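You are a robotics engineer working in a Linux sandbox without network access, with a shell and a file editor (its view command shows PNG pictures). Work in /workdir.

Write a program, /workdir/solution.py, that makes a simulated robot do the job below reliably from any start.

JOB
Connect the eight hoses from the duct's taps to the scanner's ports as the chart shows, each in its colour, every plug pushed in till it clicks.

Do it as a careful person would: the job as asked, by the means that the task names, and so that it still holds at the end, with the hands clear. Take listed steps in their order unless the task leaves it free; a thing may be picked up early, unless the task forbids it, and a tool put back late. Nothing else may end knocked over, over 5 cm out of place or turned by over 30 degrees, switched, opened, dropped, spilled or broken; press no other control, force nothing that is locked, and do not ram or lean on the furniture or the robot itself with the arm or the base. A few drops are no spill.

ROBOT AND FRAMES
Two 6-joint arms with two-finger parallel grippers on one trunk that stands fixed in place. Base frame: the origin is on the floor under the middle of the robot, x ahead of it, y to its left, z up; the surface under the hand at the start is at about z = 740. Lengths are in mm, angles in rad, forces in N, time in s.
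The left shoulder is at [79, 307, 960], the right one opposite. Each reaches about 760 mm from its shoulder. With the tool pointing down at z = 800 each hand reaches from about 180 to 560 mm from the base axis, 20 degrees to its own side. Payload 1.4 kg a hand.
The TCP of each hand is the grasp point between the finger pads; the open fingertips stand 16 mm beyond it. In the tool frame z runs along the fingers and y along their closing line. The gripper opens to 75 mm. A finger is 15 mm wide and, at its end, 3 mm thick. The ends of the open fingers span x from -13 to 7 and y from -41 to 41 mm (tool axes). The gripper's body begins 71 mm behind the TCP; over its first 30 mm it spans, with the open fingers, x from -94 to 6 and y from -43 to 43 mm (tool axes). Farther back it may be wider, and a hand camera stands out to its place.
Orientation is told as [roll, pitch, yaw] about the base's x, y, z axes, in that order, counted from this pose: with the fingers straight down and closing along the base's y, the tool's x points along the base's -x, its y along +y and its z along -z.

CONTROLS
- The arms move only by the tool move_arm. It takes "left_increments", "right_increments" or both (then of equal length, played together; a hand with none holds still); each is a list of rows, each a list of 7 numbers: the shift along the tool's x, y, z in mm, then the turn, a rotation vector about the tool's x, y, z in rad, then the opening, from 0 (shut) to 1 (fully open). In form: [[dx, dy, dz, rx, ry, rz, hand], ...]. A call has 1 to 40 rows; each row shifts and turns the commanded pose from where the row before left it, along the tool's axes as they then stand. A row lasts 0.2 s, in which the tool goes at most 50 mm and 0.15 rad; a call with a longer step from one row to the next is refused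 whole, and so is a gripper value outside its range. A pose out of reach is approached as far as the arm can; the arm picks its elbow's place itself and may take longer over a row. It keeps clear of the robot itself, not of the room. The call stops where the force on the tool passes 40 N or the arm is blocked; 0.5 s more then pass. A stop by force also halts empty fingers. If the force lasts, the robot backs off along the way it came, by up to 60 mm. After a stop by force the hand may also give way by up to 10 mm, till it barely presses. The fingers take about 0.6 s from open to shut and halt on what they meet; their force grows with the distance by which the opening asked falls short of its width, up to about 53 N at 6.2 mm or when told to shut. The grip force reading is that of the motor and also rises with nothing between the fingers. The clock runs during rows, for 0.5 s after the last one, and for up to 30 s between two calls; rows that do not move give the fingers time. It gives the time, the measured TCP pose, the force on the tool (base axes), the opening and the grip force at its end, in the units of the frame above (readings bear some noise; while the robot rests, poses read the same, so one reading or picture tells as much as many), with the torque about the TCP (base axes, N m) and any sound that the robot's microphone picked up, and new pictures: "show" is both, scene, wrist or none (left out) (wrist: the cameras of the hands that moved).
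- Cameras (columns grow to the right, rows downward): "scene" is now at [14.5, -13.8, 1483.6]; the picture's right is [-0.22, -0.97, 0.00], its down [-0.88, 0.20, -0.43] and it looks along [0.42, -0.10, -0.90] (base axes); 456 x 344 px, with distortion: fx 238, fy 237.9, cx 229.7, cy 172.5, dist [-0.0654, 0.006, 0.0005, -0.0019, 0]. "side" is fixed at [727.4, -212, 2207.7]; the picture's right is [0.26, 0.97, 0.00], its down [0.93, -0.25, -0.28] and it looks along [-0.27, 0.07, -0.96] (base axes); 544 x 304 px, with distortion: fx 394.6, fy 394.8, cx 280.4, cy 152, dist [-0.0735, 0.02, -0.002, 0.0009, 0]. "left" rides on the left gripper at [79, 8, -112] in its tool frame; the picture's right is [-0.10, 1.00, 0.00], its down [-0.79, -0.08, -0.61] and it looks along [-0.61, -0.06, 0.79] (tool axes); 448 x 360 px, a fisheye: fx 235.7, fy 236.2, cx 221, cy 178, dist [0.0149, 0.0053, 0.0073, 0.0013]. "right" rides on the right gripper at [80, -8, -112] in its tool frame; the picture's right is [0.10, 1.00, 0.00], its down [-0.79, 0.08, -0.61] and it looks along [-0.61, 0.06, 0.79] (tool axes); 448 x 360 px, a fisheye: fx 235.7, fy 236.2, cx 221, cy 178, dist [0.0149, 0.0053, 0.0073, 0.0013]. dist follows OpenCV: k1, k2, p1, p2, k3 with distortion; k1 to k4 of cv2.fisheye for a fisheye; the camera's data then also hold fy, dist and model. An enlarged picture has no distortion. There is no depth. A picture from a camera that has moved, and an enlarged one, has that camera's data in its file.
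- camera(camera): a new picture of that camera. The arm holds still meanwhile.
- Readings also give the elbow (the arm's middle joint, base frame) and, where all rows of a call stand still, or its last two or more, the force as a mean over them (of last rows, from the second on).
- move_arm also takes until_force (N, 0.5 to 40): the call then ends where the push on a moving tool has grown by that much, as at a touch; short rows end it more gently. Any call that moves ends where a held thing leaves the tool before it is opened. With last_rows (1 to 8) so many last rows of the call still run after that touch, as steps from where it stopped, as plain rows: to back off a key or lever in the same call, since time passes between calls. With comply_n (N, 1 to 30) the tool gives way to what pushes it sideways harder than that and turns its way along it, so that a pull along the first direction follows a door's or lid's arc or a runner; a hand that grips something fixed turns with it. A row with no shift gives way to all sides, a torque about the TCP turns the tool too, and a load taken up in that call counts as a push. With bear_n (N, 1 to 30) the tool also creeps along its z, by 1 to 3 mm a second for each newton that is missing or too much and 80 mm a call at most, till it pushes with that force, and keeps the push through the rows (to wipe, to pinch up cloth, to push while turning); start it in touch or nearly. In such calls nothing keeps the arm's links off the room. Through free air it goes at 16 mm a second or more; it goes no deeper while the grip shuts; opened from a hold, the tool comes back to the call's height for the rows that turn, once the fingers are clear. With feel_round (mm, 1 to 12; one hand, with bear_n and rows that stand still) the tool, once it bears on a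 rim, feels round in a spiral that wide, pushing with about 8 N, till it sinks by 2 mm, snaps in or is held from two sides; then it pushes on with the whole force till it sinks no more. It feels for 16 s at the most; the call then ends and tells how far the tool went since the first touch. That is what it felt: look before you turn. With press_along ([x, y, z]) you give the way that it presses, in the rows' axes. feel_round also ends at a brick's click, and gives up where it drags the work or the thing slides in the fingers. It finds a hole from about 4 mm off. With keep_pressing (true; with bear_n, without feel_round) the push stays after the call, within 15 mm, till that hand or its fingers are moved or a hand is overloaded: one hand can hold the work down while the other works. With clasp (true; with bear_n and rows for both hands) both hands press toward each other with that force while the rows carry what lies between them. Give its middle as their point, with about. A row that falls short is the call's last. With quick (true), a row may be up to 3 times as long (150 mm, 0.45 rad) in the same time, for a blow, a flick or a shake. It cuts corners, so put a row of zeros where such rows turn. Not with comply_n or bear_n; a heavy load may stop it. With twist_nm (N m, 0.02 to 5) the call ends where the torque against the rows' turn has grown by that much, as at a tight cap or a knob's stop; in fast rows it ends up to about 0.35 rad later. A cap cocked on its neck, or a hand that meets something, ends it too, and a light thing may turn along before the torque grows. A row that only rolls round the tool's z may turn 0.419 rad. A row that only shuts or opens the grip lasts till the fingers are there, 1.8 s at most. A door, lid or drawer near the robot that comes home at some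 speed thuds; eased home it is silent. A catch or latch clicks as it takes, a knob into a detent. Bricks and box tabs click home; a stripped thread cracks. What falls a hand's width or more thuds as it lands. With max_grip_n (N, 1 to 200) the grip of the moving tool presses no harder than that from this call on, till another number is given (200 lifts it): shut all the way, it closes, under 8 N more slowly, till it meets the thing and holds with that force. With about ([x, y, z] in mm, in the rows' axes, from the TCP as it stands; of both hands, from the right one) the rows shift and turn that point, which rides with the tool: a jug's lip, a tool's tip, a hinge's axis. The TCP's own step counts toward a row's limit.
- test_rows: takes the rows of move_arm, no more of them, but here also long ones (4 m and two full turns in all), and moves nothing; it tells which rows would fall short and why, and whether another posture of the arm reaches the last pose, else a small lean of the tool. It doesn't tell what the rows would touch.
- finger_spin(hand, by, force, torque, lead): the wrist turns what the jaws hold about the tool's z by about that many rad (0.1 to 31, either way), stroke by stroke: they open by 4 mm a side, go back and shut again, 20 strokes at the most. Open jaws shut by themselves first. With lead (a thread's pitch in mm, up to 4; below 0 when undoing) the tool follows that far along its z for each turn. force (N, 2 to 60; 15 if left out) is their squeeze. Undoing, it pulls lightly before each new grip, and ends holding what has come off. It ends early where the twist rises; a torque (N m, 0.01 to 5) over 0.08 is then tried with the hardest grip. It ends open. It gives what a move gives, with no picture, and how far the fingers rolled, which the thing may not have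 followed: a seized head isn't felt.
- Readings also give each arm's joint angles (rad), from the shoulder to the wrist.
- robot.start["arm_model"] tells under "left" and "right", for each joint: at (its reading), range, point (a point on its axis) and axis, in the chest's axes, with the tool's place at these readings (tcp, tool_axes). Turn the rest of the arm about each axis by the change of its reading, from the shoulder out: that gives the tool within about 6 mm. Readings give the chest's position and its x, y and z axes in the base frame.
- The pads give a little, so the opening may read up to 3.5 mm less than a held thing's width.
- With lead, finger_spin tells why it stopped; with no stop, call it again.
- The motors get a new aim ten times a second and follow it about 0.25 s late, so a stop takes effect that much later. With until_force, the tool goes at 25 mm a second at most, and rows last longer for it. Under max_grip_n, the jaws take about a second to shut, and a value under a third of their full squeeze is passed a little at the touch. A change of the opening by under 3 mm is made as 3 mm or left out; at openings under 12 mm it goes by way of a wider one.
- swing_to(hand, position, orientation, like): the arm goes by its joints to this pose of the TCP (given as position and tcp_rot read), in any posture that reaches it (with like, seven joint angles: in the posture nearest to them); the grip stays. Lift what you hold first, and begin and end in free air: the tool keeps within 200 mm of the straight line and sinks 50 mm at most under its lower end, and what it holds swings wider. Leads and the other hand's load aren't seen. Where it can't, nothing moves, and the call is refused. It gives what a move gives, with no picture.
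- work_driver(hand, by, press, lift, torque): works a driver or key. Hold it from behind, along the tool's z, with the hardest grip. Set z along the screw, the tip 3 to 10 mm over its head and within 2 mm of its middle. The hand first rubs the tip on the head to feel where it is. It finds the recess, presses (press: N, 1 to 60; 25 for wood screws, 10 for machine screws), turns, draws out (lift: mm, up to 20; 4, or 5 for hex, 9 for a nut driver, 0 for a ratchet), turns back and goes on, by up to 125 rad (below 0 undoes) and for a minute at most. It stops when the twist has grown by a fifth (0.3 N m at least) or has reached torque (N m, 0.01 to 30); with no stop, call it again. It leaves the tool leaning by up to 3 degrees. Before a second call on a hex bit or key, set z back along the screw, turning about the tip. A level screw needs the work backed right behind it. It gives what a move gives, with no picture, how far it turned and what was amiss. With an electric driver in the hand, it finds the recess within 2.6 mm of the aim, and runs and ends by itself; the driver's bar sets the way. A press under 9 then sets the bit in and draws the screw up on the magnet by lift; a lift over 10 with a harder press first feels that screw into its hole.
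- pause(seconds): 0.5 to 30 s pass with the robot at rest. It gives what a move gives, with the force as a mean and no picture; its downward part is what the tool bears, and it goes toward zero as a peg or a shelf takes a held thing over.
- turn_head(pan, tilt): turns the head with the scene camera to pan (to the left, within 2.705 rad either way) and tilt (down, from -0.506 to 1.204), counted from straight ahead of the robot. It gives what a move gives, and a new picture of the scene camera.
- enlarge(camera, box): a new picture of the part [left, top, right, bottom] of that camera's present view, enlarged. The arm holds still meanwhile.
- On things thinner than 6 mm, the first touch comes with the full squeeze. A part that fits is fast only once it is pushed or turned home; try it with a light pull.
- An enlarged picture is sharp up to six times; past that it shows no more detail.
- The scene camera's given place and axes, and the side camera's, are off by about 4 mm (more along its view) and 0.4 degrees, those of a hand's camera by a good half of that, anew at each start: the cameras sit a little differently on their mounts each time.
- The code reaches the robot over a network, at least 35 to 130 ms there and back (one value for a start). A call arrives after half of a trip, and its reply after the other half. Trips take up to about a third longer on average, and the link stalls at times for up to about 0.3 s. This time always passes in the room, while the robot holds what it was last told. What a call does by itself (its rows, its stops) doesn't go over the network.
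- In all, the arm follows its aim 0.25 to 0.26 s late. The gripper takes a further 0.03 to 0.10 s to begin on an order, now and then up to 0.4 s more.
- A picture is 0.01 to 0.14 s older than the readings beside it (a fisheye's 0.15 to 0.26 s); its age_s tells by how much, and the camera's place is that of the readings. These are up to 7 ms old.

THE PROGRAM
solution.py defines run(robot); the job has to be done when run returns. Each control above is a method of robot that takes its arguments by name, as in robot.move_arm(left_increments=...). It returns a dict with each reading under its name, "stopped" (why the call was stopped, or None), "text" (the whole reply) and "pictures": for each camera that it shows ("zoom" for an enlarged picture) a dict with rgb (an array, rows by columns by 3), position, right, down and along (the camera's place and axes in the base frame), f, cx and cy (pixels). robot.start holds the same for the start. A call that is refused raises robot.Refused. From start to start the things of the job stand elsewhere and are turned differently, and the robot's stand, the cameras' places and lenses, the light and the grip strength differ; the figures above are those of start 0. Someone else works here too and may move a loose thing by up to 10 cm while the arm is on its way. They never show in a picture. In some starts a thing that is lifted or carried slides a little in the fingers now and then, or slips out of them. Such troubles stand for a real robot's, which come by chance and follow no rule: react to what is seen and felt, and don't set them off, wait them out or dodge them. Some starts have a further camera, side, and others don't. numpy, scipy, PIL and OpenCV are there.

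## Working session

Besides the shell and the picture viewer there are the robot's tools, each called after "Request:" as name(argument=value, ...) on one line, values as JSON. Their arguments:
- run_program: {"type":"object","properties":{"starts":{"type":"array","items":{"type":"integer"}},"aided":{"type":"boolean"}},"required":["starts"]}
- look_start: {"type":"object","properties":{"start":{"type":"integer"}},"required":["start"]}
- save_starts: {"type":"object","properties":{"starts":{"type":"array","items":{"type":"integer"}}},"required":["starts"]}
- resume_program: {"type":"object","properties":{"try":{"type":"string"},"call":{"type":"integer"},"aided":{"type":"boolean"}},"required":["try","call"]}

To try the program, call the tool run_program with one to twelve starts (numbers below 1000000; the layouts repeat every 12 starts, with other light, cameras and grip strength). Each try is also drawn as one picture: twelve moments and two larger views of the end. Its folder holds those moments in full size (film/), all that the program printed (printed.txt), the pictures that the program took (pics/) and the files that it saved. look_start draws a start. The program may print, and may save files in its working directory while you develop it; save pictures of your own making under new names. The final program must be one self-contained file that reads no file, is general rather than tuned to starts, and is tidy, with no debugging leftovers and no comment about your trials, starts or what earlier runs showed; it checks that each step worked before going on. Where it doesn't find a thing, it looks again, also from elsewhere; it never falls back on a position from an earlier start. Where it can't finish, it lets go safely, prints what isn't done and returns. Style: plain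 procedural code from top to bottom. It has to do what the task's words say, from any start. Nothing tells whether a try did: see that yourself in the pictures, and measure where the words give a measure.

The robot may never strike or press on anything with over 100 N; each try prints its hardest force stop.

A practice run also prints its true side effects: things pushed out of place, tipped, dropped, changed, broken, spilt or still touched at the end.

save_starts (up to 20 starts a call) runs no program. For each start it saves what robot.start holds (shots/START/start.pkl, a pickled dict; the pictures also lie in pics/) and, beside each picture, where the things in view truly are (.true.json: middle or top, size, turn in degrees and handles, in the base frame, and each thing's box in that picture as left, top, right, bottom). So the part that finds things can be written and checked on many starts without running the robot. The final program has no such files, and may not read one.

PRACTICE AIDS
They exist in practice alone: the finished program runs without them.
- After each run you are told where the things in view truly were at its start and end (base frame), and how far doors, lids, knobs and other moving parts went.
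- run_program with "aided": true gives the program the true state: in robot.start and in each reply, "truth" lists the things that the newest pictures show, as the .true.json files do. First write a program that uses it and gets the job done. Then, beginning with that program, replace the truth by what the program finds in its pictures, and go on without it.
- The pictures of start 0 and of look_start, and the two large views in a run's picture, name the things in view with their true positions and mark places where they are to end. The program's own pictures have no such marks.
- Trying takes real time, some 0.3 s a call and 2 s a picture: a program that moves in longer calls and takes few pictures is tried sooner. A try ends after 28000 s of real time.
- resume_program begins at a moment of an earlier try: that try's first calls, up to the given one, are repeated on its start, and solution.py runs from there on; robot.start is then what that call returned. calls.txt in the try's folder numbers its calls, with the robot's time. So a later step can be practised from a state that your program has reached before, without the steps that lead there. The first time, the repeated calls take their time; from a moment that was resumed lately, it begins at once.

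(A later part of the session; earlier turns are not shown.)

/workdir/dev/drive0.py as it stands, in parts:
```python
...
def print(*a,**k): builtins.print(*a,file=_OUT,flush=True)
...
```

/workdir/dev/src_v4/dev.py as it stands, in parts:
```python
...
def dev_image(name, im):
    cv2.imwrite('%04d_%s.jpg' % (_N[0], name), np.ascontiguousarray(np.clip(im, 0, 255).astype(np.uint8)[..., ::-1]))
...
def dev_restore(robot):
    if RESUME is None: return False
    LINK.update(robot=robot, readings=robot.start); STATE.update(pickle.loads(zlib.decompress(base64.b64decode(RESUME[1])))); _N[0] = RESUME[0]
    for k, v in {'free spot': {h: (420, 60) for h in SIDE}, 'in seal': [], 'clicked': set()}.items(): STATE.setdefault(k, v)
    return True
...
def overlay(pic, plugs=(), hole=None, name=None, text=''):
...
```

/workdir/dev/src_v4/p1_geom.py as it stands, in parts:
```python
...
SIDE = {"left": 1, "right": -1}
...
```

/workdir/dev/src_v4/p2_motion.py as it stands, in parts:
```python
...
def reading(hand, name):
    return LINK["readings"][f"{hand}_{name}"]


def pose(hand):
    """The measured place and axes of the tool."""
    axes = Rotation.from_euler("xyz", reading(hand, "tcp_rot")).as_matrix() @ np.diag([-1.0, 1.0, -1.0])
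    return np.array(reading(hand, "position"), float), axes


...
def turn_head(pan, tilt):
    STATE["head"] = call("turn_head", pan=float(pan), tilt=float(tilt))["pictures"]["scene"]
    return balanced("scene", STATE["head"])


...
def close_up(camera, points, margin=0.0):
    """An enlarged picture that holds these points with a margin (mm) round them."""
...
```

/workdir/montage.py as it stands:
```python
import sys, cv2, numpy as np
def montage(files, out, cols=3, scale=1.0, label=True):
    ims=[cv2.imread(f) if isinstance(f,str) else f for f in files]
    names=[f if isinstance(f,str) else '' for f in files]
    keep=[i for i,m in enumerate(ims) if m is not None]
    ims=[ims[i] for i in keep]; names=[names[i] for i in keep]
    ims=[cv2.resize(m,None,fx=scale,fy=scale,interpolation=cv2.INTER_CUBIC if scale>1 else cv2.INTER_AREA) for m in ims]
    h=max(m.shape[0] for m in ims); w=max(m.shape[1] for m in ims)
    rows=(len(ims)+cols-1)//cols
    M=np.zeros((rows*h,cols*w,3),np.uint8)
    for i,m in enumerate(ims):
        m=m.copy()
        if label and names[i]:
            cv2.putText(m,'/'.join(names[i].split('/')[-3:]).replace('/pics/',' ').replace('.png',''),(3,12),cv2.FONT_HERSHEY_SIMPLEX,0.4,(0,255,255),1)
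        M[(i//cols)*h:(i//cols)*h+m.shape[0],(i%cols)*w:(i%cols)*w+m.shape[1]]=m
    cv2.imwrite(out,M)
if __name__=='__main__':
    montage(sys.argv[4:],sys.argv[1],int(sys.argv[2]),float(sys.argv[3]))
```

View /workdir/tmp/m.png

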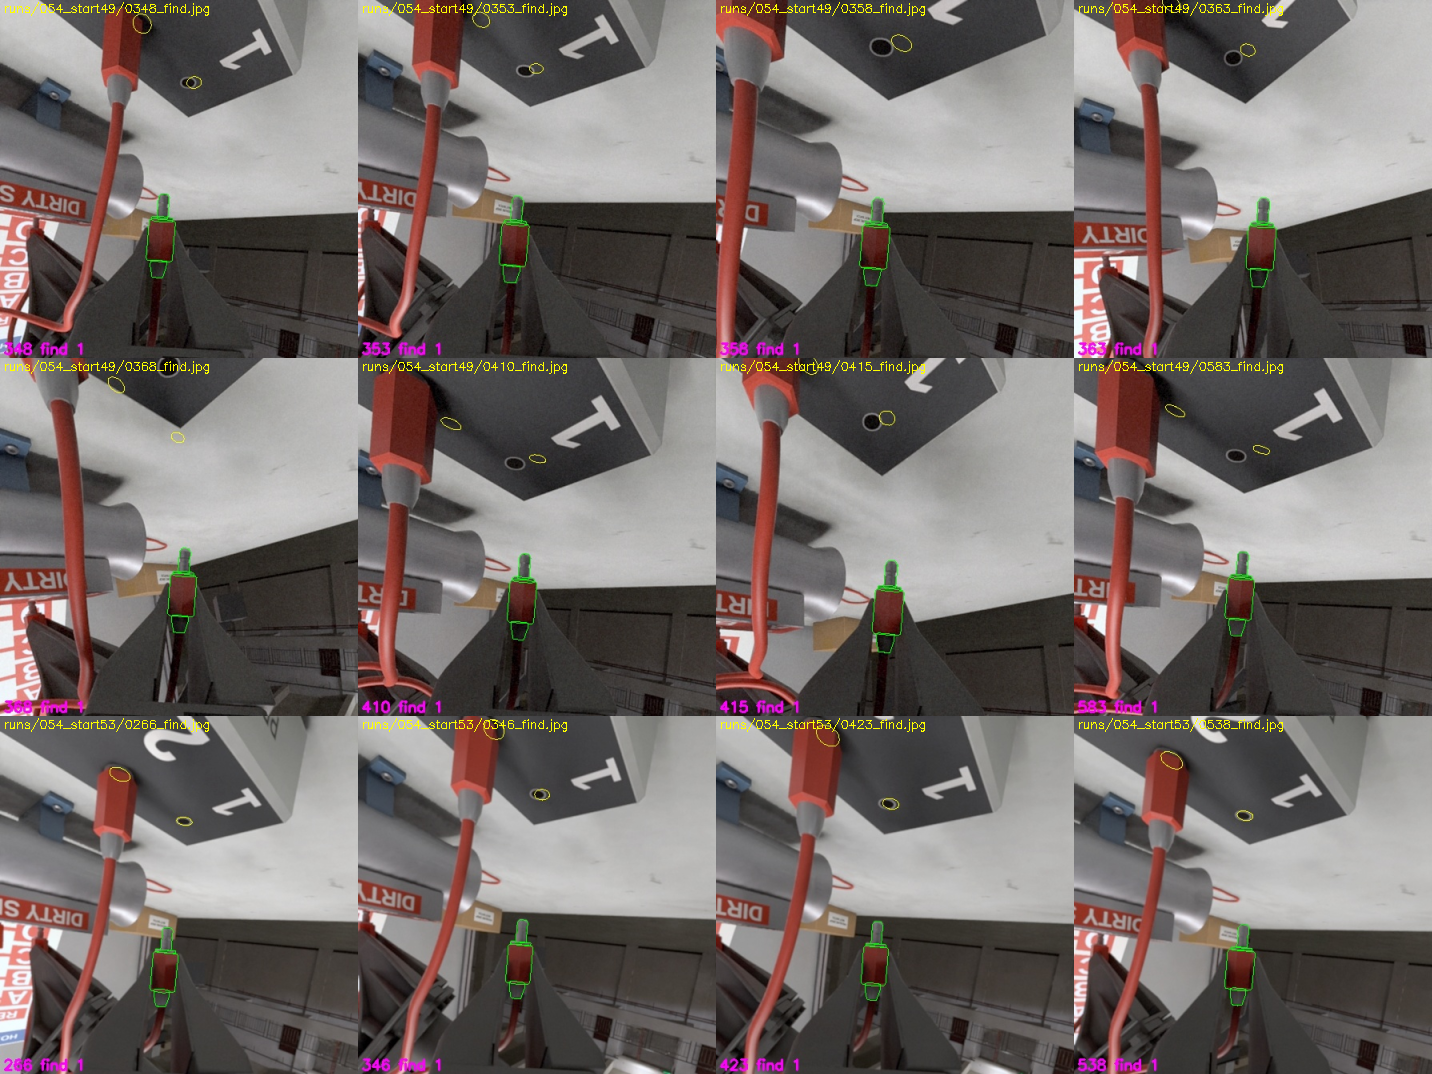

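```bash
cd /workdir; ls runs/054_start53/state_0[0-4]*; sed -n 1,40p dev/build.py; cat > dev/e36.py <<'EOF'
def run(robot):
    dev_restore(robot)
    turn_head(0, 0.95)
    p=(pose('left')[0]+pose('right')[0])/2
    dev_image('a', overlay(close_up('scene', p, 170)))
    try:
        r=robot.enlarge(camera='side', box=[180,60,400,260]); dev_image('b', r['pictures']['zoom']['rgb'])
    except Exception as e: print(e)
    for h in SIDE:
        dev_image('c'+h, robot.camera(camera=h)['pictures'][h]['rgb']); print(h, pose(h)[0], reading(h,'force'), reading(h,'elbow'))
EOF
python3 dev/build.py -r 054_start53 276 dev/e36.py; cat runs/054_start53/calls.txt | sed -n 272,280p | cut -c1-150
```

```text
runs/054_start53/state_0013.bin
runs/054_start53/state_0048.bin
runs/054_start53/state_0088.bin
runs/054_start53/state_0123.bin
runs/054_start53/state_0167.bin
runs/054_start53/state_0246.bin
runs/054_start53/state_0285.bin
runs/054_start53/state_0330.bin
runs/054_start53/state_0365.bin
runs/054_start53/state_0404.bin
runs/054_start53/state_0447.bin
"""build.py [-final] [-v] [-r RUN CALL] last_part.py"""
import sys, glob, base64, re
a=sys.argv[1:]; final='-final' in a
parts=sorted(glob.glob('/workdir/src/p[0-9]_*.py'))
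extra=[x for x in a if x.endswith('.py')]
src='\n'.join(open(p).read().rstrip('\n')+'\n' for p in parts)
if final:
    src='\n'.join(l for l in src.split('\n') if not l.rstrip().endswith('# DEV'))
    src=re.sub(r'\n{4,}','\n\n\n',src)
else:
    src+='\n'+open('/workdir/src/dev.py').read()
    if '-v' in a: src+='VERBOSE = True\n'
    if '-r' in a:
        i=a.index('-r'); b=open('/workdir/runs/%s/state_%04d.bin'%(a[i+1],int(a[i+2])),'rb').read()
        src+='RESUME = (%d, %r)\n'%(int(a[i+2]),base64.b64encode(b))
    for e in extra: src+='\n'+open(e).read()
compile(src,'solution.py','exec')
open('/workdir/solution.py','w').write(src); print(len(src.split('\n')),'lines')
272 433.3 s enlarge
273 435.2 s move_arm
274 435.3 s enlarge
275 437.1 s move_arm
276 437.2 s enlarge
277 440.9 s move_arm
278 441.8 s swing_to
279 442.6 s swing_to
280 444.4 s move_armTraceback (most recent call last):
  File "/workdir/dev/build.py", line 14, in <module>
    i=a.index('-r'); b=open('/workdir/runs/%s/state_%04d.bin'%(a[i+1],int(a[i+2])),'rb').read()
                       ~~~~^^^^^^^^^^^^^^^^^^^^^^^^^^^^^^^^^^^^^^^^^^^^^^^^^^^^^^^^^^^^^
FileNotFoundError: [Errno 2] No such file or directory: '/workdir/runs/054_start53/state_0276.bin'
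```

```bash
cd /workdir; python3 dev/build.py -r 054_start53 246 dev/e36.py
```

```text
1955 lines
```

Request:
resume_program(try="054_start53", call=275, aided=true)

```text
start 53: the program ran to its end; ended at 439 s after 5 calls; force stops 0; side effects: red test hose a is still touched; red test hose b is still touched; red test hose is still touched; picture: runs/055_start53/film.png
truly, at the start (base frame, mm): red test hose middle [294.0, 253.0, 744.0]; red hose plug middle [237.0, 167.0, 747.0], turned 158.0 degrees; red hose plug middle [276.0, 152.0, 747.0], turned 158.0 degrees; red test hose middle [404.0, 171.0, 744.0]; red hose plug middle [370.0, 85.0, 747.0], turned 152.0 degrees; red hose plug middle [407.0, 66.0, 747.0], turned 152.0 degrees; red test hose middle [428.0, 284.0, 744.0]; red hose plug middle [438.0, 182.0, 747.0], turned -162.0 degrees; red hose plug middle [478.0, 194.0, 747.0], turned -162.0 degrees; red test hose middle [598.0, 185.0, 744.0]; red hose plug middle [571.0, 85.0, 747.0], turned 177.0 degrees; red hose plug middle [613.0, 83.0, 747.0], turned 177.0 degrees; blue test hose middle [310.0, -503.0, 744.0]; blue hose plug middle [243.0, -428.0, 747.0], turned 34.0 degrees; blue hose plug middle [278.0, -404.0, 747.0], turned 34.0 degrees; blue test hose middle [408.0, -584.0, 744.0]
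truly, at the end (base frame, mm): red test hose middle [411.0, -63.0, 910.0]; red hose plug middle [505.0, -95.0, 856.0], turned 42.0 degrees; red hose plug middle [337.0, -45.0, 790.0], turned -59.0 degrees; red test hose middle [439.0, -19.0, 935.0]; red hose plug middle [505.0, -16.0, 865.0], turned 52.0 degrees; red hose plug middle [350.0, 5.0, 827.0], turned 101.0 degrees; red test hose middle [435.0, -127.0, 880.0]; red hose plug middle [337.0, -171.0, 790.0], turned -13.0 degrees; red hose plug middle [505.0, -55.0, 856.0], turned 55.0 degrees; red test hose middle [598.0, 185.0, 744.0]; red hose plug middle [571.0, 85.0, 747.0], turned 177.0 degrees; red hose plug middle [613.0, 83.0, 747.0], turned 177.0 degrees; blue test hose middle [310.0, -503.0, 744.0]; blue hose plug middle [243.0, -428.0, 747.0], turned 34.0 degrees; blue hose plug middle [278.0, -404.0, 747.0], turned 34.0 degrees; blue test hose middle [408.0, -584.0, 744.0]
left [496.6  -5.4 875.8] [-1.7, 2.1, 1.1] [186.9, 217.9, 1188.9]
right [342.6   6.5 831.8] [4.2, -1.9, 3.5] [134.0, -213.0, 1206.0]
```

```bash
cd /workdir; ls runs/055_start53/*.jpg; python3 montage.py tmp/m.png 2 1.5 runs/055_start53/*.jpg
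```

```text
runs/055_start53/0248_a.jpg
runs/055_start53/0248_b.jpg
runs/055_start53/0248_cleft.jpg
runs/055_start53/0248_cright.jpg
```

View /workdir/tmp/m.png

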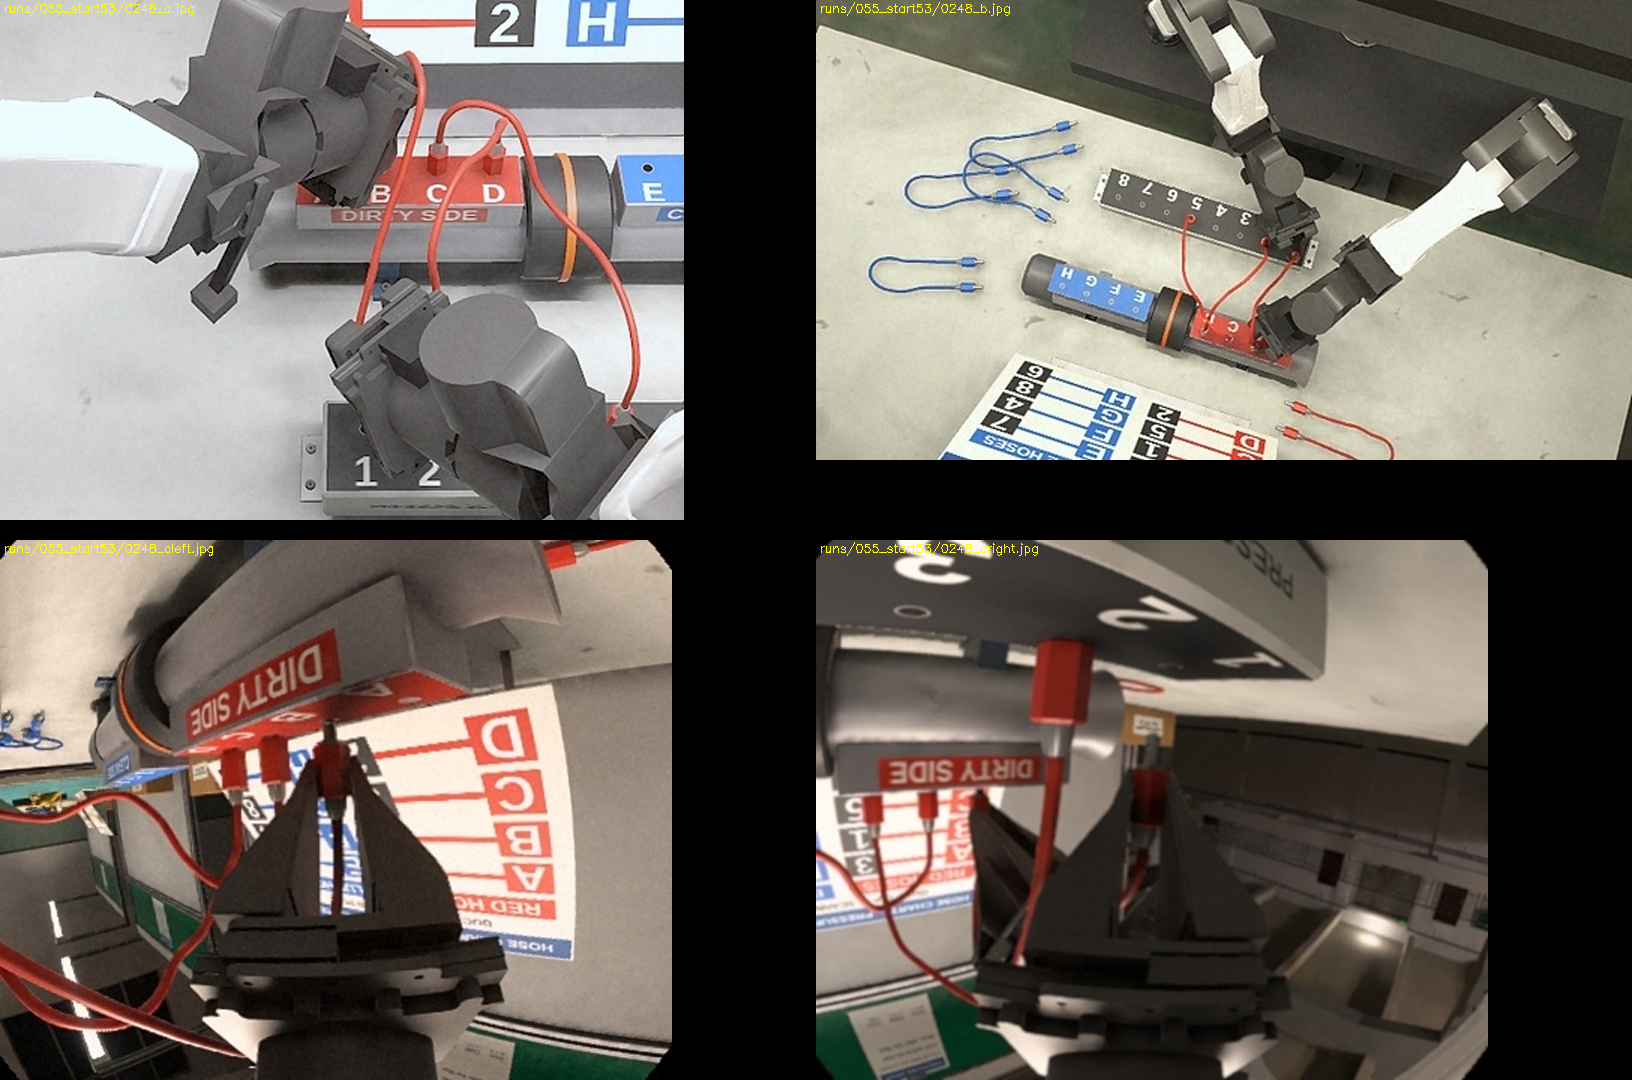

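```bash
cd /workdir; grep -E "hangs at|======|LOST|TROUBLE" runs/054_start53/out.txt | awk '$1<1260' | cut -c1-130; cat dev/hang.py
```

```text
  13   11.0 ====== ('D', '2', 'red')
  34   54.1   hangs at [24. 11.  8.] (87, 90, 0, 345)
  88  131.7 ====== ('C', '5', 'red')
 112  181.5   hangs at [-23.  -9. -19.] (87, 90, 0, 345)
 167  259.5 ====== ('B', '1', 'red')
 192  309.0   hangs at [14. -2. 36.] (87, 90, 0, 345)
 205  330.5 LOST right 29.9
 210  340.1   hangs at [13. -2. 35.] (87, 90, 0, 345)
 234  382.7   hangs at [-9.  7. 47.] (-6, 34, 3, 430)
 276  437.1 TROUBLE the hand is held back
 285  460.6 ====== ('B', '1', 'red')
 288  471.2   hangs at [ 7. 12. 21.] (87, 90, 0, 345)
 298  487.0 LOST right 30.4
 303  496.3   hangs at [10. 13. 23.] (87, 90, 0, 345)
 313  513.0 LOST right 30.4
 318  524.5   hangs at [-19.   3.  35.] (-6, 34, 3, 430)
 356  576.4 TROUBLE the hand is held back
 365  599.9 ====== ('B', '1', 'red')
 368  610.5   hangs at [ 9. 17. 23.] (87, 90, 0, 345)
 392  652.3   hangs at [-19.   4.  37.] (-6, 34, 3, 430)
 433  704.1 TROUBLE the hand is held back
 447  743.5 ====== ('B', '1', 'red')
 474  792.8   hangs at [23.  8. 12.] (87, 90, 0, 345)
 487  814.3 LOST right 32.2
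 492  823.4   hangs at [23.  7. 12.] (87, 90, 0, 345)
 505  845.1 LOST right 30.2
 510  856.6   hangs at [-18.  11.  29.] (-6, 34, 3, 430)
 571  949.9 ====== ('A', '3', 'red')
 618 1032.6   hangs at [-21. -14. -20.] (87, 90, 0, 345)
 674 1111.5 ====== ('E', '7', 'blue')
 700 1151.8 TROUBLE the fingers do not get down to the plug
 701 1155.0 ====== ('E', '7', 'blue')
 726 1187.9 TROUBLE the fingers do not get down to the plug
 727 1191.2 ====== ('E', '7', 'blue')
 773 1269.0 TROUBLE an arm was held up
 773 1269.0 LOST right 0.0
 775 1271.7 ====== ('E', '7', 'blue')
 935 1581.3   hangs at [ 28. -25.  35.] (87, 90, 0, 345)
 991 1665.4 ====== ('F', '4', 'blue')
1044 1766.7   hangs at [-30.  -0.  -0.] (87, 90, 0, 345)
1061 1802.5   hangs at [ 28. -11.  18.] (87, 90, 0, 345)
1068 1817.5   hangs at [-7. 14. 31.] (-6, 34, 3, 430)
1077 1833.0   hangs at [-5. 16. 36.] (-15, 15, 2, 430)
1084 1848.5   hangs at [28. -5. 20.] (87, 90, 5, 345)
1094 1865.2   hangs at [  0. -34.  28.] (72, 62, 4, 400)
1104 1882.0   hangs at [-22. -23.  27.] (24, 50, 4, 410)
1112 1893.3 TROUBLE the hanging plug does not come between the fingers
1116 1902.7 ====== ('F', '4', 'blue')
1119 1913.2   hangs at [19. -1. 20.] (87, 90, 0, 345)
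1129 1931.4   hangs at [-6. 20. 36.] (-6, 34, 3, 430)
1138 1946.4   hangs at [-11.   7.  39.] (-15, 15, 2, 430)
1145 1961.9   hangs at [20. -2. 23.] (87, 90, 5, 345)
1155 1978.1   hangs at [  0. -29.  27.] (72, 62, 4, 400)
1166 1994.5   hangs at [-25. -22.  30.] (24, 50, 4, 410)
1174 2006.3 TROUBLE the hanging plug does not come between the fingers
1178 2015.7 ====== ('F', '4', 'blue')
1181 2026.2   hangs at [16.  2. 21.] (87, 90, 0, 345)
1191 2044.2   hangs at [-17.  17.  38.] (-6, 34, 3, 430)
1200 2059.6   hangs at [-11.   5.  42.] (-15, 15, 2, 430)
1207 2075.9   hangs at [21. -1. 23.] (87, 90, 5, 345)
1217 2092.0   hangs at [  9. -15.  28.] (72, 62, 4, 400)
1229 2112.9   hangs at [21. 45. 15.] (24, 50, 4, 410)
1240 2130.5 TROUBLE the hanging plug does not come between the fingers
1249 2154.8 ====== ('F', '4', 'blue')
import sys,re
for d in sys.argv[1:]:
    cur=None;prev=''
    for l in open(d+'/out.txt'):
        t=l[12:]
        m=re.search(r'pin (\S+) y (\S+) dep (\S+) th (\S+) side (\S+)',t)
        if t.startswith('hanging'): 
            prev='(%s %s %s)'%tuple('%.0f'%float(m.group(k)) for k in (3,4,5))
            if cur is not None: cur+=prev
        elif t.startswith('  hangs at'):
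            if cur: print(cur)
            cur=d[-7:]+' '+l[:4]+' '+t[11:].strip()+prev
        elif cur and (t.startswith('held') or t.startswith('TROUBLE')):
            print(cur,'=>',t[:6], m and 'th %s dep %s'%(m.group(4),m.group(3))); cur=None
```

```bash
cd /workdir; python3 dev/hang.py runs/054_start* | grep "(87, 90, 0" | sed 's/(87, 90, 0, 345)//' | awk '{print}' | python3 -c "
import sys,re
rows=[]
for l in sys.stdin:
    m=re.search(r'\[ *(-?\d+)\. +(-?\d+)\. +(-?\d+)\.',l); rows.append((int(m.group(3)),l.rstrip()))
for z,l in sorted(rows): print(l[:170])
"
```

```text
start58  117 [-14.  -9. -37.] (143 62 9)(71 67 10)(32 54 0)(9 55 0) => held r th 54.4 dep 7.5
start58   34 [-14. -18. -31.] (133 66 12)(81 67 10)(32 54 1)(9 54 -1) => held r th 54.7 dep 6.6
start50  700 [-17.  19. -30.] (131 62 -12)(75 67 -12)(33 55 0)(9 54 0) => held l th 54.3 dep 8.1
start55  435 [-15.  14. -24.] (136 61 -15)(76 62 -9)(35 55 -0)(11 54 -1) => held l th 54.7 dep 10.9
start55  363 [-14.  12. -22.] (138 61 -11)(74 63 -10)(34 54 -0)(11 54 0) => held l th 54.4 dep 10.8
start57   34 [-21.  -4. -21.] (146 58 5)(81 63 3)(37 53 1)(9 54 0)(8 54 0) => held r th 53.9 dep 9.2
start53  618 [-21. -14. -20.] (136 60 11)(70 65 11)(36 54 -0)(10 55 -0) => held r th 54.8 dep 7.1
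start53  112 [-23.  -9. -19.] (141 53 12)(70 65 12)(34 54 -0)(11 55 0) => held r th 54.2 dep 7.7
start59  406 [-39.  18. -17.] (169 42 10)(68 54 16)(34 53 -1)(11 54 -0) => held r th 54.6 dep 10.1
start52   34 [-21. -20. -16.] (130 61 14)(79 64 13)(35 55 -0)(9 54 -1) => held r th 53.9 dep 8.6
start58  672 [-33.   3. -14.] (154 45 25)(79 48 24)(37 53 -1)(9 55 0) => held r th 54.5 dep 7.4
start51   34 [-23. -12. -12.] (139 50 7)(73 63 12)(35 55 -0)(11 54 -0) => held r th 53.3 dep 10.1
start49   47 [-44.  -2.  -7.] (149 59 11)(78 62 10)(36 54 -1)(11 53 -1)(115 53 -13)
start48   34 [-32. -13.  -6.] (137 56 9)(77 64 9)(38 54 -1)(10 54 0) => held r th 54.4 dep 7.4
start54   34 [-28. -20.  -6.] (130 57 16)(85 63 10)(35 54 1)(10 55 1) => held r th 54.8 dep 9.8
start49  380 [-43. -16.  -5.] (168 45 -25)(71 47 -26)(38 53 -1)(11 54 0) => held l th 54.3 dep 10.5
start51  242 [-38.  -6.  -5.] (156 57 -27)(72 50 -20)(33 53 -1)(11 54 -0) => held l th 53.9 dep 11.1
start58  308 [30.  3. -5.] (152 57 -10)(90 59 -9)(32 56 -0)(16 54 -0)(8 57 -0) => held r th 56.9 dep 8.4
start49   34 [-47.  -3.  -4.] (148 59 11)(77 62 10)(37 55 1)(11 53 -1) => held r th 51.4 dep 1.7
start50   34 [-37. -10.  -3.] (140 61 7)(89 62 7)(37 54 0)(11 54 1) => held r th 53.1 dep 9.8
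start56  114 [24. -0. -3.] (152 56 -6)(84 61 -6)(26 51 -1)(17 57 0)(10 59 1) => held r th 60.3 dep 9.3
start56  291 [24.  1. -3.] (150 55 -6)(90 60 -6)(32 55 -0)(14 54 0)(6 57 0) => held r th 56.1 dep 7.1
start50  117 [-41. -12.  -1.] (139 60 7)(80 62 7)(40 54 -0)(10 53 1) => held r th 53.4 dep 10.0
start50  982 [ 28. -20.  -1.] (170 54 7)(73 59 7)(32 54 -0)(12 54 -0) => held l th 54.7 dep 9.6
start56   34 [24.  3. -1.] (153 57 -7)(83 60 -6)(34 54 -0)(13 54 0) => held r th 54.4 dep 11.0
start50  857 [ 26. -12.   0.] (162 54 6)(76 55 7)(33 54 -0)(9 54 -0) => held l th 54.9 dep 7.9
start50  874 [-24. -18.  -0.] (135 55 1)(68 62 17)(36 49 6)(13 58 -6)(8 60 -7)(12 57 -0) => held r th 56.9 dep 11.6
start53 1044 [-30.  -0.  -0.] (150 61 -16)(77 58 -18)(35 53 -1)(10 55 -1) => held l th 54.7 dep 8.6
start56  202 [ 23. -35.   0.] (115 20 -8)(110 57 -6)(46 57 -0)(10 55 -0)(12 54 -1) => held r th 53.4 dep 10.9
start50  616 [ 25. -13.   1.] (165 57 7)(79 59 8)(32 55 0)(13 54 -0) => held l th 53.4 dep 11.7
start52  637 [-36. -14.   1.] (136 57 25)(80 56 26)(34 54 0)(9 54 0) => held r th 54.0 dep 5.6
start55   34 [-31. -15.   1.] (135 57 8)(80 62 10)(40 54 -0)(10 54 1) => held r th 53.3 dep 9.7
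start55  203 [-29. -17.   1.] (134 55 10)(82 62 9)(37 54 0)(12 54 1) => held r th 52.8 dep 10.1
start49  809 [29. -9.  2.] (159 56 7)(81 59 7)(31 56 0)(16 54 -2)(4 58 1)(11 57 -0) => held l th 55.5 dep 10.0
start49  890 [22.  0.  2.] (150 58 7)(92 60 6)(30 55 1)(15 53 0)(6 58 1) => held l th 56.5 dep 4.1
start58  200 [32.  5.  2.] (157 56 -14)(79 59 -14)(32 55 -0)(15 56 -0)(8 59 -1) => held r th 58.0 dep 8.7
start49  966 [23.  1.  3.] (150 58 7)(92 61 6)(32 54 1)(17 54 -0)(6 58 0) => held l th 56.2 dep 4.1
start49 1063 [28. -5.  3.] (154 57 7)(89 60 6)(30 55 1)(14 54 0)(5 58 0)(10 56 0)(10 57 0) => held l th 56.4 dep 9.1
start56  609 [-44.   3.   3.] (146 57 -9)(80 58 -9)(36 54 -0)(10 54 0) => held l th 54.0 dep 8.5
start59  249 [20.  8.  4.] (157 52 10)(68 60 6)(36 53 0)(24 52 -1)(23 52 1)(18 54 2)(16 54 2)(18 52 2)(142 44 -20)
start48  727 [-19. -68.   5.] (81 14 13)(74 15 10)(153 47 -27)
start54  520 [36. -3.  6.] (154 52 -4)(74 57 -4)(35 55 0)(27 51 -1)(26 51 -2)(26 53 -5)(158 50 6)
start48  970 [ 26. -20.   7.] (170 53 12)(78 58 11)(32 55 1)(15 54 -0)(6 57 -0) => held l th 57.3 dep 5.7
start48  439 [ 25. -16.   8.] (167 55 12)(78 58 12)(34 55 1)(14 53 -0)(5 58 0)(9 57 -1) => held l th 56.9 dep 9.2
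start53   34 [24. 11.  8.] (162 54 -10)(78 58 -10)(33 54 0)(17 54 -0)(9 57 -0) => held r th 57.2 dep 8.7
start48  523 [ 20. -16.   9.] (166 61 11)(77 58 12)(31 54 1)(14 55 -0)(5 58 -0) => held l th 58.2 dep 5.3
start52  107 [30. -6.  9.] (145 54 -9)(87 57 -8)(33 54 0)(15 54 0)(8 58 -0) => held r th 56.8 dep 7.7
start52  189 [28. -3.  9.] (146 57 -8)(87 58 -8)(33 54 -1)(14 54 0)(6 57 0) => held r th 57.4 dep 5.9
start55  660 [ 28. -12.   9.] (162 54 12)(78 56 11)(32 55 0)(14 54 0)(6 58 1) => held l th 58.6 dep 7.9
start57  218 [20. 11. 11.] (162 52 -20)(85 53 -19)(36 55 -0)(12 54 0) => held r th 54.1 dep 11.2
start52  315 [26. -1. 12.] (148 54 -9)(87 58 -8)(34 54 0)(14 54 -0)(6 58 -0) => held r th 56.7 dep 3.3
start53  474 [23.  8. 12.] (158 54 -18)(72 62 -18)(35 55 -0)(18 58 2)(16 59 -0)(10 62 2)(156 55 -18)
start53  492 [23.  7. 12.] (156 55 -18)(74 63 -18)(34 55 1)(19 57 -0)(16 59 1)(11 61 -0)(142 42 12)
start48  635 [ 22. -26.  13.] (176 45 3)(66 49 9)(35 55 1)(11 56 -0) => held l th 56.0 dep 10.4
start57  118 [21. 12. 13.] (162 52 -19)(88 57 -18)(34 54 -0)(13 54 1) => held r th 54.1 dep 12.8
start54  365 [18. -3. 15.] (152 53 13)(84 57 12)(34 54 1)(15 55 0)(8 57 -0) => held l th 58.7 dep 8.8
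start54  441 [19. -3. 15.] (152 57 13)(86 57 13)(34 54 1)(16 54 -0)(8 58 -0) => held l th 57.4 dep 8.3
start59  481 [ 8. -1. 15.] (152 54 12)(84 60 12)(32 54 0)(14 55 -0)(7 56 -1) => held l th 57.1 dep 7.7
start59  561 [ 13. -11.  15.] (162 54 12)(75 58 12)(32 56 0)(15 53 0)(7 57 -0) => held l th 56.5 dep 7.7
start51  345 [28.  2. 16.] (152 53 -11)(85 57 -10)(35 53 0)(14 53 0)(5 58 0) => held r th 57.0 dep 5.4
start57  316 [24. 13. 16.] (162 55 -18)(86 59 -18)(35 55 1)(11 54 -1) => held r th 53.6 dep 11.3
start57  765 [ 27. -19.  16.] (168 54 11)(84 57 8)(35 54 1)(16 53 -1)(6 58 -1) => held l th 57.4 dep 5.5
start59   34 [11. 13. 16.] (165 55 -9)(74 60 -8)(33 54 -1)(13 54 0) => held r th 54.2 dep 12.5
start59  638 [ 10. -10.  16.] (160 55 12)(74 59 11)(32 55 0)(14 54 0)(6 58 -1) => held l th 57.4 dep 6.5
start51  225 [ 20. -12.  17.] (138 36 -10)(91 55 -10)(34 53 1)(12 55 -0) => held r th 55.1 dep 11.2
start54  700 [ 24. -15.  17.] (165 56 13)(80 58 12)(33 54 1)(16 55 -0)(8 58 -1) => held l th 57.1 dep 7.4
start53 1061 [ 28. -11.  18.] (140 52 23)(75 66 22)(150 46 -20)
start57  669 [ 28. -17.  18.] (167 55 10)(81 60 8)(36 52 0)(12 53 -0) => held l th 52.5 dep 10.8
start59  124 [ 9.  4. 18.] (154 49 -9)(73 56 -9)(32 54 -0)(18 54 1)(9 58 1) => held r th 58.4 dep 9.3
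start59  763 [ 8. -9. 18.] (159 55 12)(76 58 11)(33 55 1)(15 53 0)(6 57 -1) => held l th 57.1 dep 6.6
start51  113 [25.  6. 19.] (157 54 -11)(84 58 -10)(35 54 1)(12 54 -1) => held r th 53.2 dep 10.5
start51  511 [26. -4. 19.] (156 57 12)(83 56 12)(34 55 1)(14 54 -0)(6 57 0) => held l th 56.9 dep 5.4
start53 1732 [-16.  -9.  19.] (159 40 -28)(73 37 -29)(36 55 -0)(11 54 0) => held l th 54.8 dep 10.9
start49  530 [ 27. -14.  20.] (136 13 6)(118 56 12)(37 59 1)(42 51 -1)(120 42 -20)
start51  588 [ 22. -10.  20.] (158 55 13)(86 56 12)(34 54 0)(16 54 -0)(7 58 -0) => held l th 55.6 dep 4.8
start51  687 [ 20. -11.  20.] (160 56 13)(84 56 12)(33 54 0)(16 53 -0)(6 58 0) => held l th 55.3 dep 5.4
start53 1119 [19. -1. 20.] (149 53 23)(78 62 22)(67 48 -8)(156 44 -21)
start54  288 [19.  7. 20.] (157 54 -11)(85 56 -10)(34 55 1)(14 54 0)(7 58 0) => held r th 56.8 dep 6.1
start57  398 [ 22. -14.  20.] (164 54 10)(80 57 9)(36 54 1)(17 53 -1)(8 57 -1)(8 57 0) => held l th 56.4 dep 9.3
start49  319 [ 3. 16. 21.] (166 54 -12)(79 60 -12)(36 54 0)(14 54 0)(7 57 -0) => held r th 56.9 dep 5.0
start49  486 [ 25. -15.  21.] (133 11 10)(123 54 17)(37 59 1)(45 46 -3)(122 39 -25)
start51  430 [23. -9. 21.] (158 56 13)(84 57 12)(34 54 1)(15 53 -0)(6 58 0) => held l th 57.6 dep 5.8
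start53  288 [ 7. 12. 21.] (162 50 -20)(75 60 -20)(35 54 0)(15 56 1)(10 58 0)(164 51 -19)
start53 1181 [16.  2. 21.] (152 53 23)(76 60 23)(73 53 -18)(144 49 -9)
start48  124 [ 13. -40.  22.] (110 8 -11)(116 56 -12)(51 53 -1)(13 55 0) => held r th 55.0 dep 11.4
start48  320 [ 11. -37.  22.] (112 10 -11)(86 14 -9)(88 63 3)(126 42 9)
start49  437 [ 23. -13.  22.] (138 13 11)(116 56 17)(37 57 1)(39 40 -1)(118 39 -26)
start54  189 [17.  4. 22.] (153 55 -11)(89 56 -10)(35 54 -0)(14 55 1)(7 58 0) => held r th 57.3 dep 6.6
start57  550 [ 33. -20.  22.] (170 46 8)(67 53 8)(35 52 0)(20 55 -0)(15 57 0)(8 60 -0) => held l th 60.7 dep 7.7
start53  303 [10. 13. 23.] (164 51 -19)(73 61 -19)(34 54 -0)(15 56 1)(10 59 -0)(136 38 17)
start53  368 [ 9. 17. 23.] (168 52 -16)(69 66 -16)(33 54 -0)(19 58 1)(16 59 2)(10 62 2)(12 62 -1)(12 62 1)(136 37 11)
start54  106 [18.  9. 23.] (158 52 -11)(85 56 -10)(33 54 0)(13 55 -0) => held r th 54.1 dep 11.3
start55  529 [27. -7. 23.] (157 55 22)(76 57 22)(36 55 1)(17 55 -1)(8 59 -0) => held l th 63.2 dep 6.3
start48  216 [ 11. -39.  24.] (111 8 -11)(118 56 -12)(49 53 0)(14 55 -1)(8 58 0) => held r th 58.0 dep 8.1
start50  533 [10. 12. 24.] (163 54 -19)(80 62 -18)(35 53 1)(13 55 1) => held r th 54.2 dep 12.5
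start55  513 [24. -9. 24.] (160 55 22)(77 56 22)(34 55 1)(16 55 0)(6 60 0) => held l th 62.6 dep 6.4
start50  230 [ 6.  9. 27.] (158 53 -16)(84 58 -15)(36 53 0)(15 53 0)(7 57 0) => held r th 55.2 dep 5.0
start53 1509 [ 22. -18.  27.] (168 51 10)(78 48 13)(23 55 -1)(15 55 -0)(11 56 0) => held l th 56.3 dep 10.8
start55  115 [ 14. -26.  28.] (124 17 -12)(111 53 -12)(47 56 1)(14 54 -0)(6 57 -0) => held r th 57.8 dep 3.1
start49  697 [ 4. -6. 30.] (144 24 -12)(102 60 -13)(37 53 -1)(15 54 -0)(8 58 1) => held r th 57.2 dep 6.8
start55  280 [ 17. -29.  30.] (120 16 -12)(117 47 -12)(42 61 0)(13 54 1) => held r th 53.6 dep 14.2
start52  584 [20. -4. 32.] (154 49 12)(86 56 9)(33 54 0)(13 54 0)(6 57 -0) => held l th 55.9 dep 7.6
start52  501 [16. -4. 34.] (155 52 11)(82 55 9)(34 54 0)(13 55 0) => held l th 54.7 dep 12.6
start50  744 [-16.  24.  35.] (173 61 13)(64 72 13)(122 39 -20)
start53  210 [13. -2. 35.] (149 49 -25)(82 57 -25)(36 54 1)(24 59 1)(19 62 1)(4 59 -2)(-4 61 1)(5 59 1)(147 37 23)
start53  935 [ 28. -25.  35.] (175 42 7)(67 50 16)(33 55 -6)(15 56 -0)(10 57 0)(12 57 1)(13 57 0) => held l th 57.4 dep 12.7
start56  381 [  3. -17.  35.] (167 51 14)(77 55 13)(34 55 0)(12 55 -1) => held l th 55.5 dep 10.4
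start56  468 [  3. -16.  35.] (166 53 15)(79 57 13)(33 54 0)(12 54 0) => held l th 54.4 dep 11.0
start56  713 [  3. -14.  35.] (163 53 14)(76 57 13)(35 54 0)(16 53 0)(7 57 -0) => held l th 57.1 dep 8.3
start52  738 [18. -6. 36.] (156 52 11)(85 55 9)(33 54 0)(14 55 1)(6 58 -0) => held l th 58.8 dep 4.1
start53  192 [14. -2. 36.] (149 48 -27)(83 56 -26)(33 53 0)(15 53 0)(3 57 0)(10 57 -1)(149 49 -25)
start52  394 [17. -5. 37.] (156 52 11)(84 54 10)(32 55 0)(16 54 -1)(8 57 -1) => held l th 58.4 dep 9.4
start58  506 [  5. -14.  40.] (163 50 16)(85 55 14)(35 53 -0)(16 53 -0)(6 57 -0) => held l th 55.1 dep 1.5
start58  620 [  5. -14.  40.] (163 51 16)(82 55 14)(35 53 0)(16 54 -1)(6 57 -0) => held l th 57.0 dep 6.8
start58  390 [ 3. -6. 41.] (157 50 16)(81 54 14)(35 54 -0)(17 54 -0)(7 57 -0) => held l th 57.6 dep 6.5
start58  776 [  4. -12.  41.] (162 51 16)(84 54 14)(36 53 -0)(14 54 0)(7 57 0) => held l th 58.3 dep 7.4
start50  341 [-1.  2. 42.] (150 40 -23)(91 58 -22)(36 53 1)(16 54 -0)(8 58 0) => held r th 58.1 dep 7.9
start58  522 [  7. -14.  43.] (166 50 16)(82 55 15)(36 54 -0)(16 53 -0)(8 56 -0) => held l th 57.2 dep 8.0
start53 1676 [  2. -28.  44.] (123 43 20)(70 49 21)(35 54 -1)(26 52 -0)(24 53 0)(21 55 -1)(22 55 -2)(25 53 -3)(174 60 -8)
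start49  219 [-7. 16. 48.] (165 46 -18)(76 49 -18)(35 53 0)(12 54 -0) => held r th 54.0 dep 11.3
```

```bash
cd /workdir; cat dev/picof.py; sed -n 1,16p runs/054_start49/calls.txt; ls runs/054_start49/pics | head -30; sed -n 1,20p runs/054_start49/out.txt | cut -c1-160
```

```text
import sys,os
def picof(run,call):
    d='/workdir/runs/'+run; pics=sorted((f for f in os.listdir(d+'/pics') if f.endswith('.png') and not f.startswith('000')),key=lambda f:int(f.split('_')[0]))
    calls=[int(l.split()[0]) for l in open(d+'/calls.txt') if l.strip() and l.split()[0].isdigit() and l.split()[-1] in('enlarge','turn_head','camera')]
    return d+'/pics/'+pics[calls.index(call)]
if __name__=='__main__': print(*[picof(sys.argv[1],int(c)) for c in sys.argv[2:]])
1 2.4 s move_arm
2 2.5 s enlarge
3 2.6 s enlarge
4 4.0 s move_arm
5 6.8 s move_arm
6 7.5 s swing_to
7 8.3 s swing_to
8 9.6 s turn_head
9 9.7 s enlarge
10 9.8 s enlarge
11 9.8 s enlarge
12 9.9 s enlarge
13 10.0 s enlarge
14 11.5 s turn_head
15 11.6 s enlarge
16 11.6 s enlarge
000_left.json
000_left.png
000_right.json
000_right.png
000_scene.json
000_scene.png
000_side.json
000_side.png
002_zoom.json
002_zoom.png
003_zoom.json
003_zoom.png
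009_scene.json
009_scene.png
010_zoom.json
010_zoom.png
011_zoom.json
011_zoom.png
012_zoom.json
012_zoom.png
013_zoom.json
013_zoom.png
014_zoom.json
014_zoom.png
015_scene.json
015_scene.png
016_zoom.json
016_zoom.png
017_zoom.json
017_zoom.png
   2    2.4 mount left [-2.56 -1.42  2.2 ] [0.96 0.98 1.06]
   3    2.4 mount right [-5.92 -0.61  4.52] [0.93 0.99 1.09]
   6    7.5   swung left [-1. -4. -2.  4.  3.  2.]
   7    8.3   swung right [-4. -5.  6.  1. -2. -1.]
   8    9.6 rig score 0.102 [ 384. -144.  740.]
  10    9.6 scanner holes [0.95 0.92 0.96 0.95 0.91 0.96 0.95 0.93]
  10    9.6    fit 0.996 -0.226 [0.04 0.01 0.03 0.06 0.04 0.04 0.01 0.02]
  11    9.6 red holes [0.91 0.95 0.9  0.93]
  11    9.6    fit 0.993 -0.273 [0.   0.01 0.03 0.01]
  12    9.6 blue holes [0.93 0.92 0.94 0.92]
  12    9.6    fit 0.992 -0.288 [0.01 0.01 0.05 0.03]
  13    9.6 chart [0.97 0.97 0.95 0.98 0.98 0.95 0.97 0.96 0.98 0.94 0.98 0.95 0.96 0.91 0.98 0.94]
  13    9.6 ====== ('D', '2', 'red')
  13    9.6 checkpoint
  18   11.5 choices (341 173 b271 s0 o33: 0.5) (299 172 b271 s0 o33: 0.6) (414 152 b256 s0 o27: 3.7) (456 142 b259 s-6 o33: 4.6)
  21   20.9 lying l [343. 171. 741.] pin 11.9 y -1.2 dep 87.6 th 53.8 side -1.5 roll 3 mis 0.00 q 0.00 w 50.0
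  23   22.9 lying l [347. 170. 740.] pin 10.5 y -6.9 dep 33.6 th 55.8 side -0.6 roll 6 mis 0.00 q 0.89 w 32.9
  26   26.3 lying l [350. 171. 740.] pin 6.0 y -1.3 dep 14.7 th 54.7 side 0.4 roll 6 mis 0.00 q 0.89 w 32.9
  29   29.9 held l [349. 170. 849.] pin 5.8 y -0.3 dep 15.3 th 54.6 side 0.3 roll 10 mis 0.06 q 0.87 w 14.6
  34   51.2 hanging r [ 298.   -3. 1021.] pin 12.4 y 46.6 dep 147.9 th 59.1 side 10.7 roll 5 mis 0.05 q 0.00 w 75.1
```

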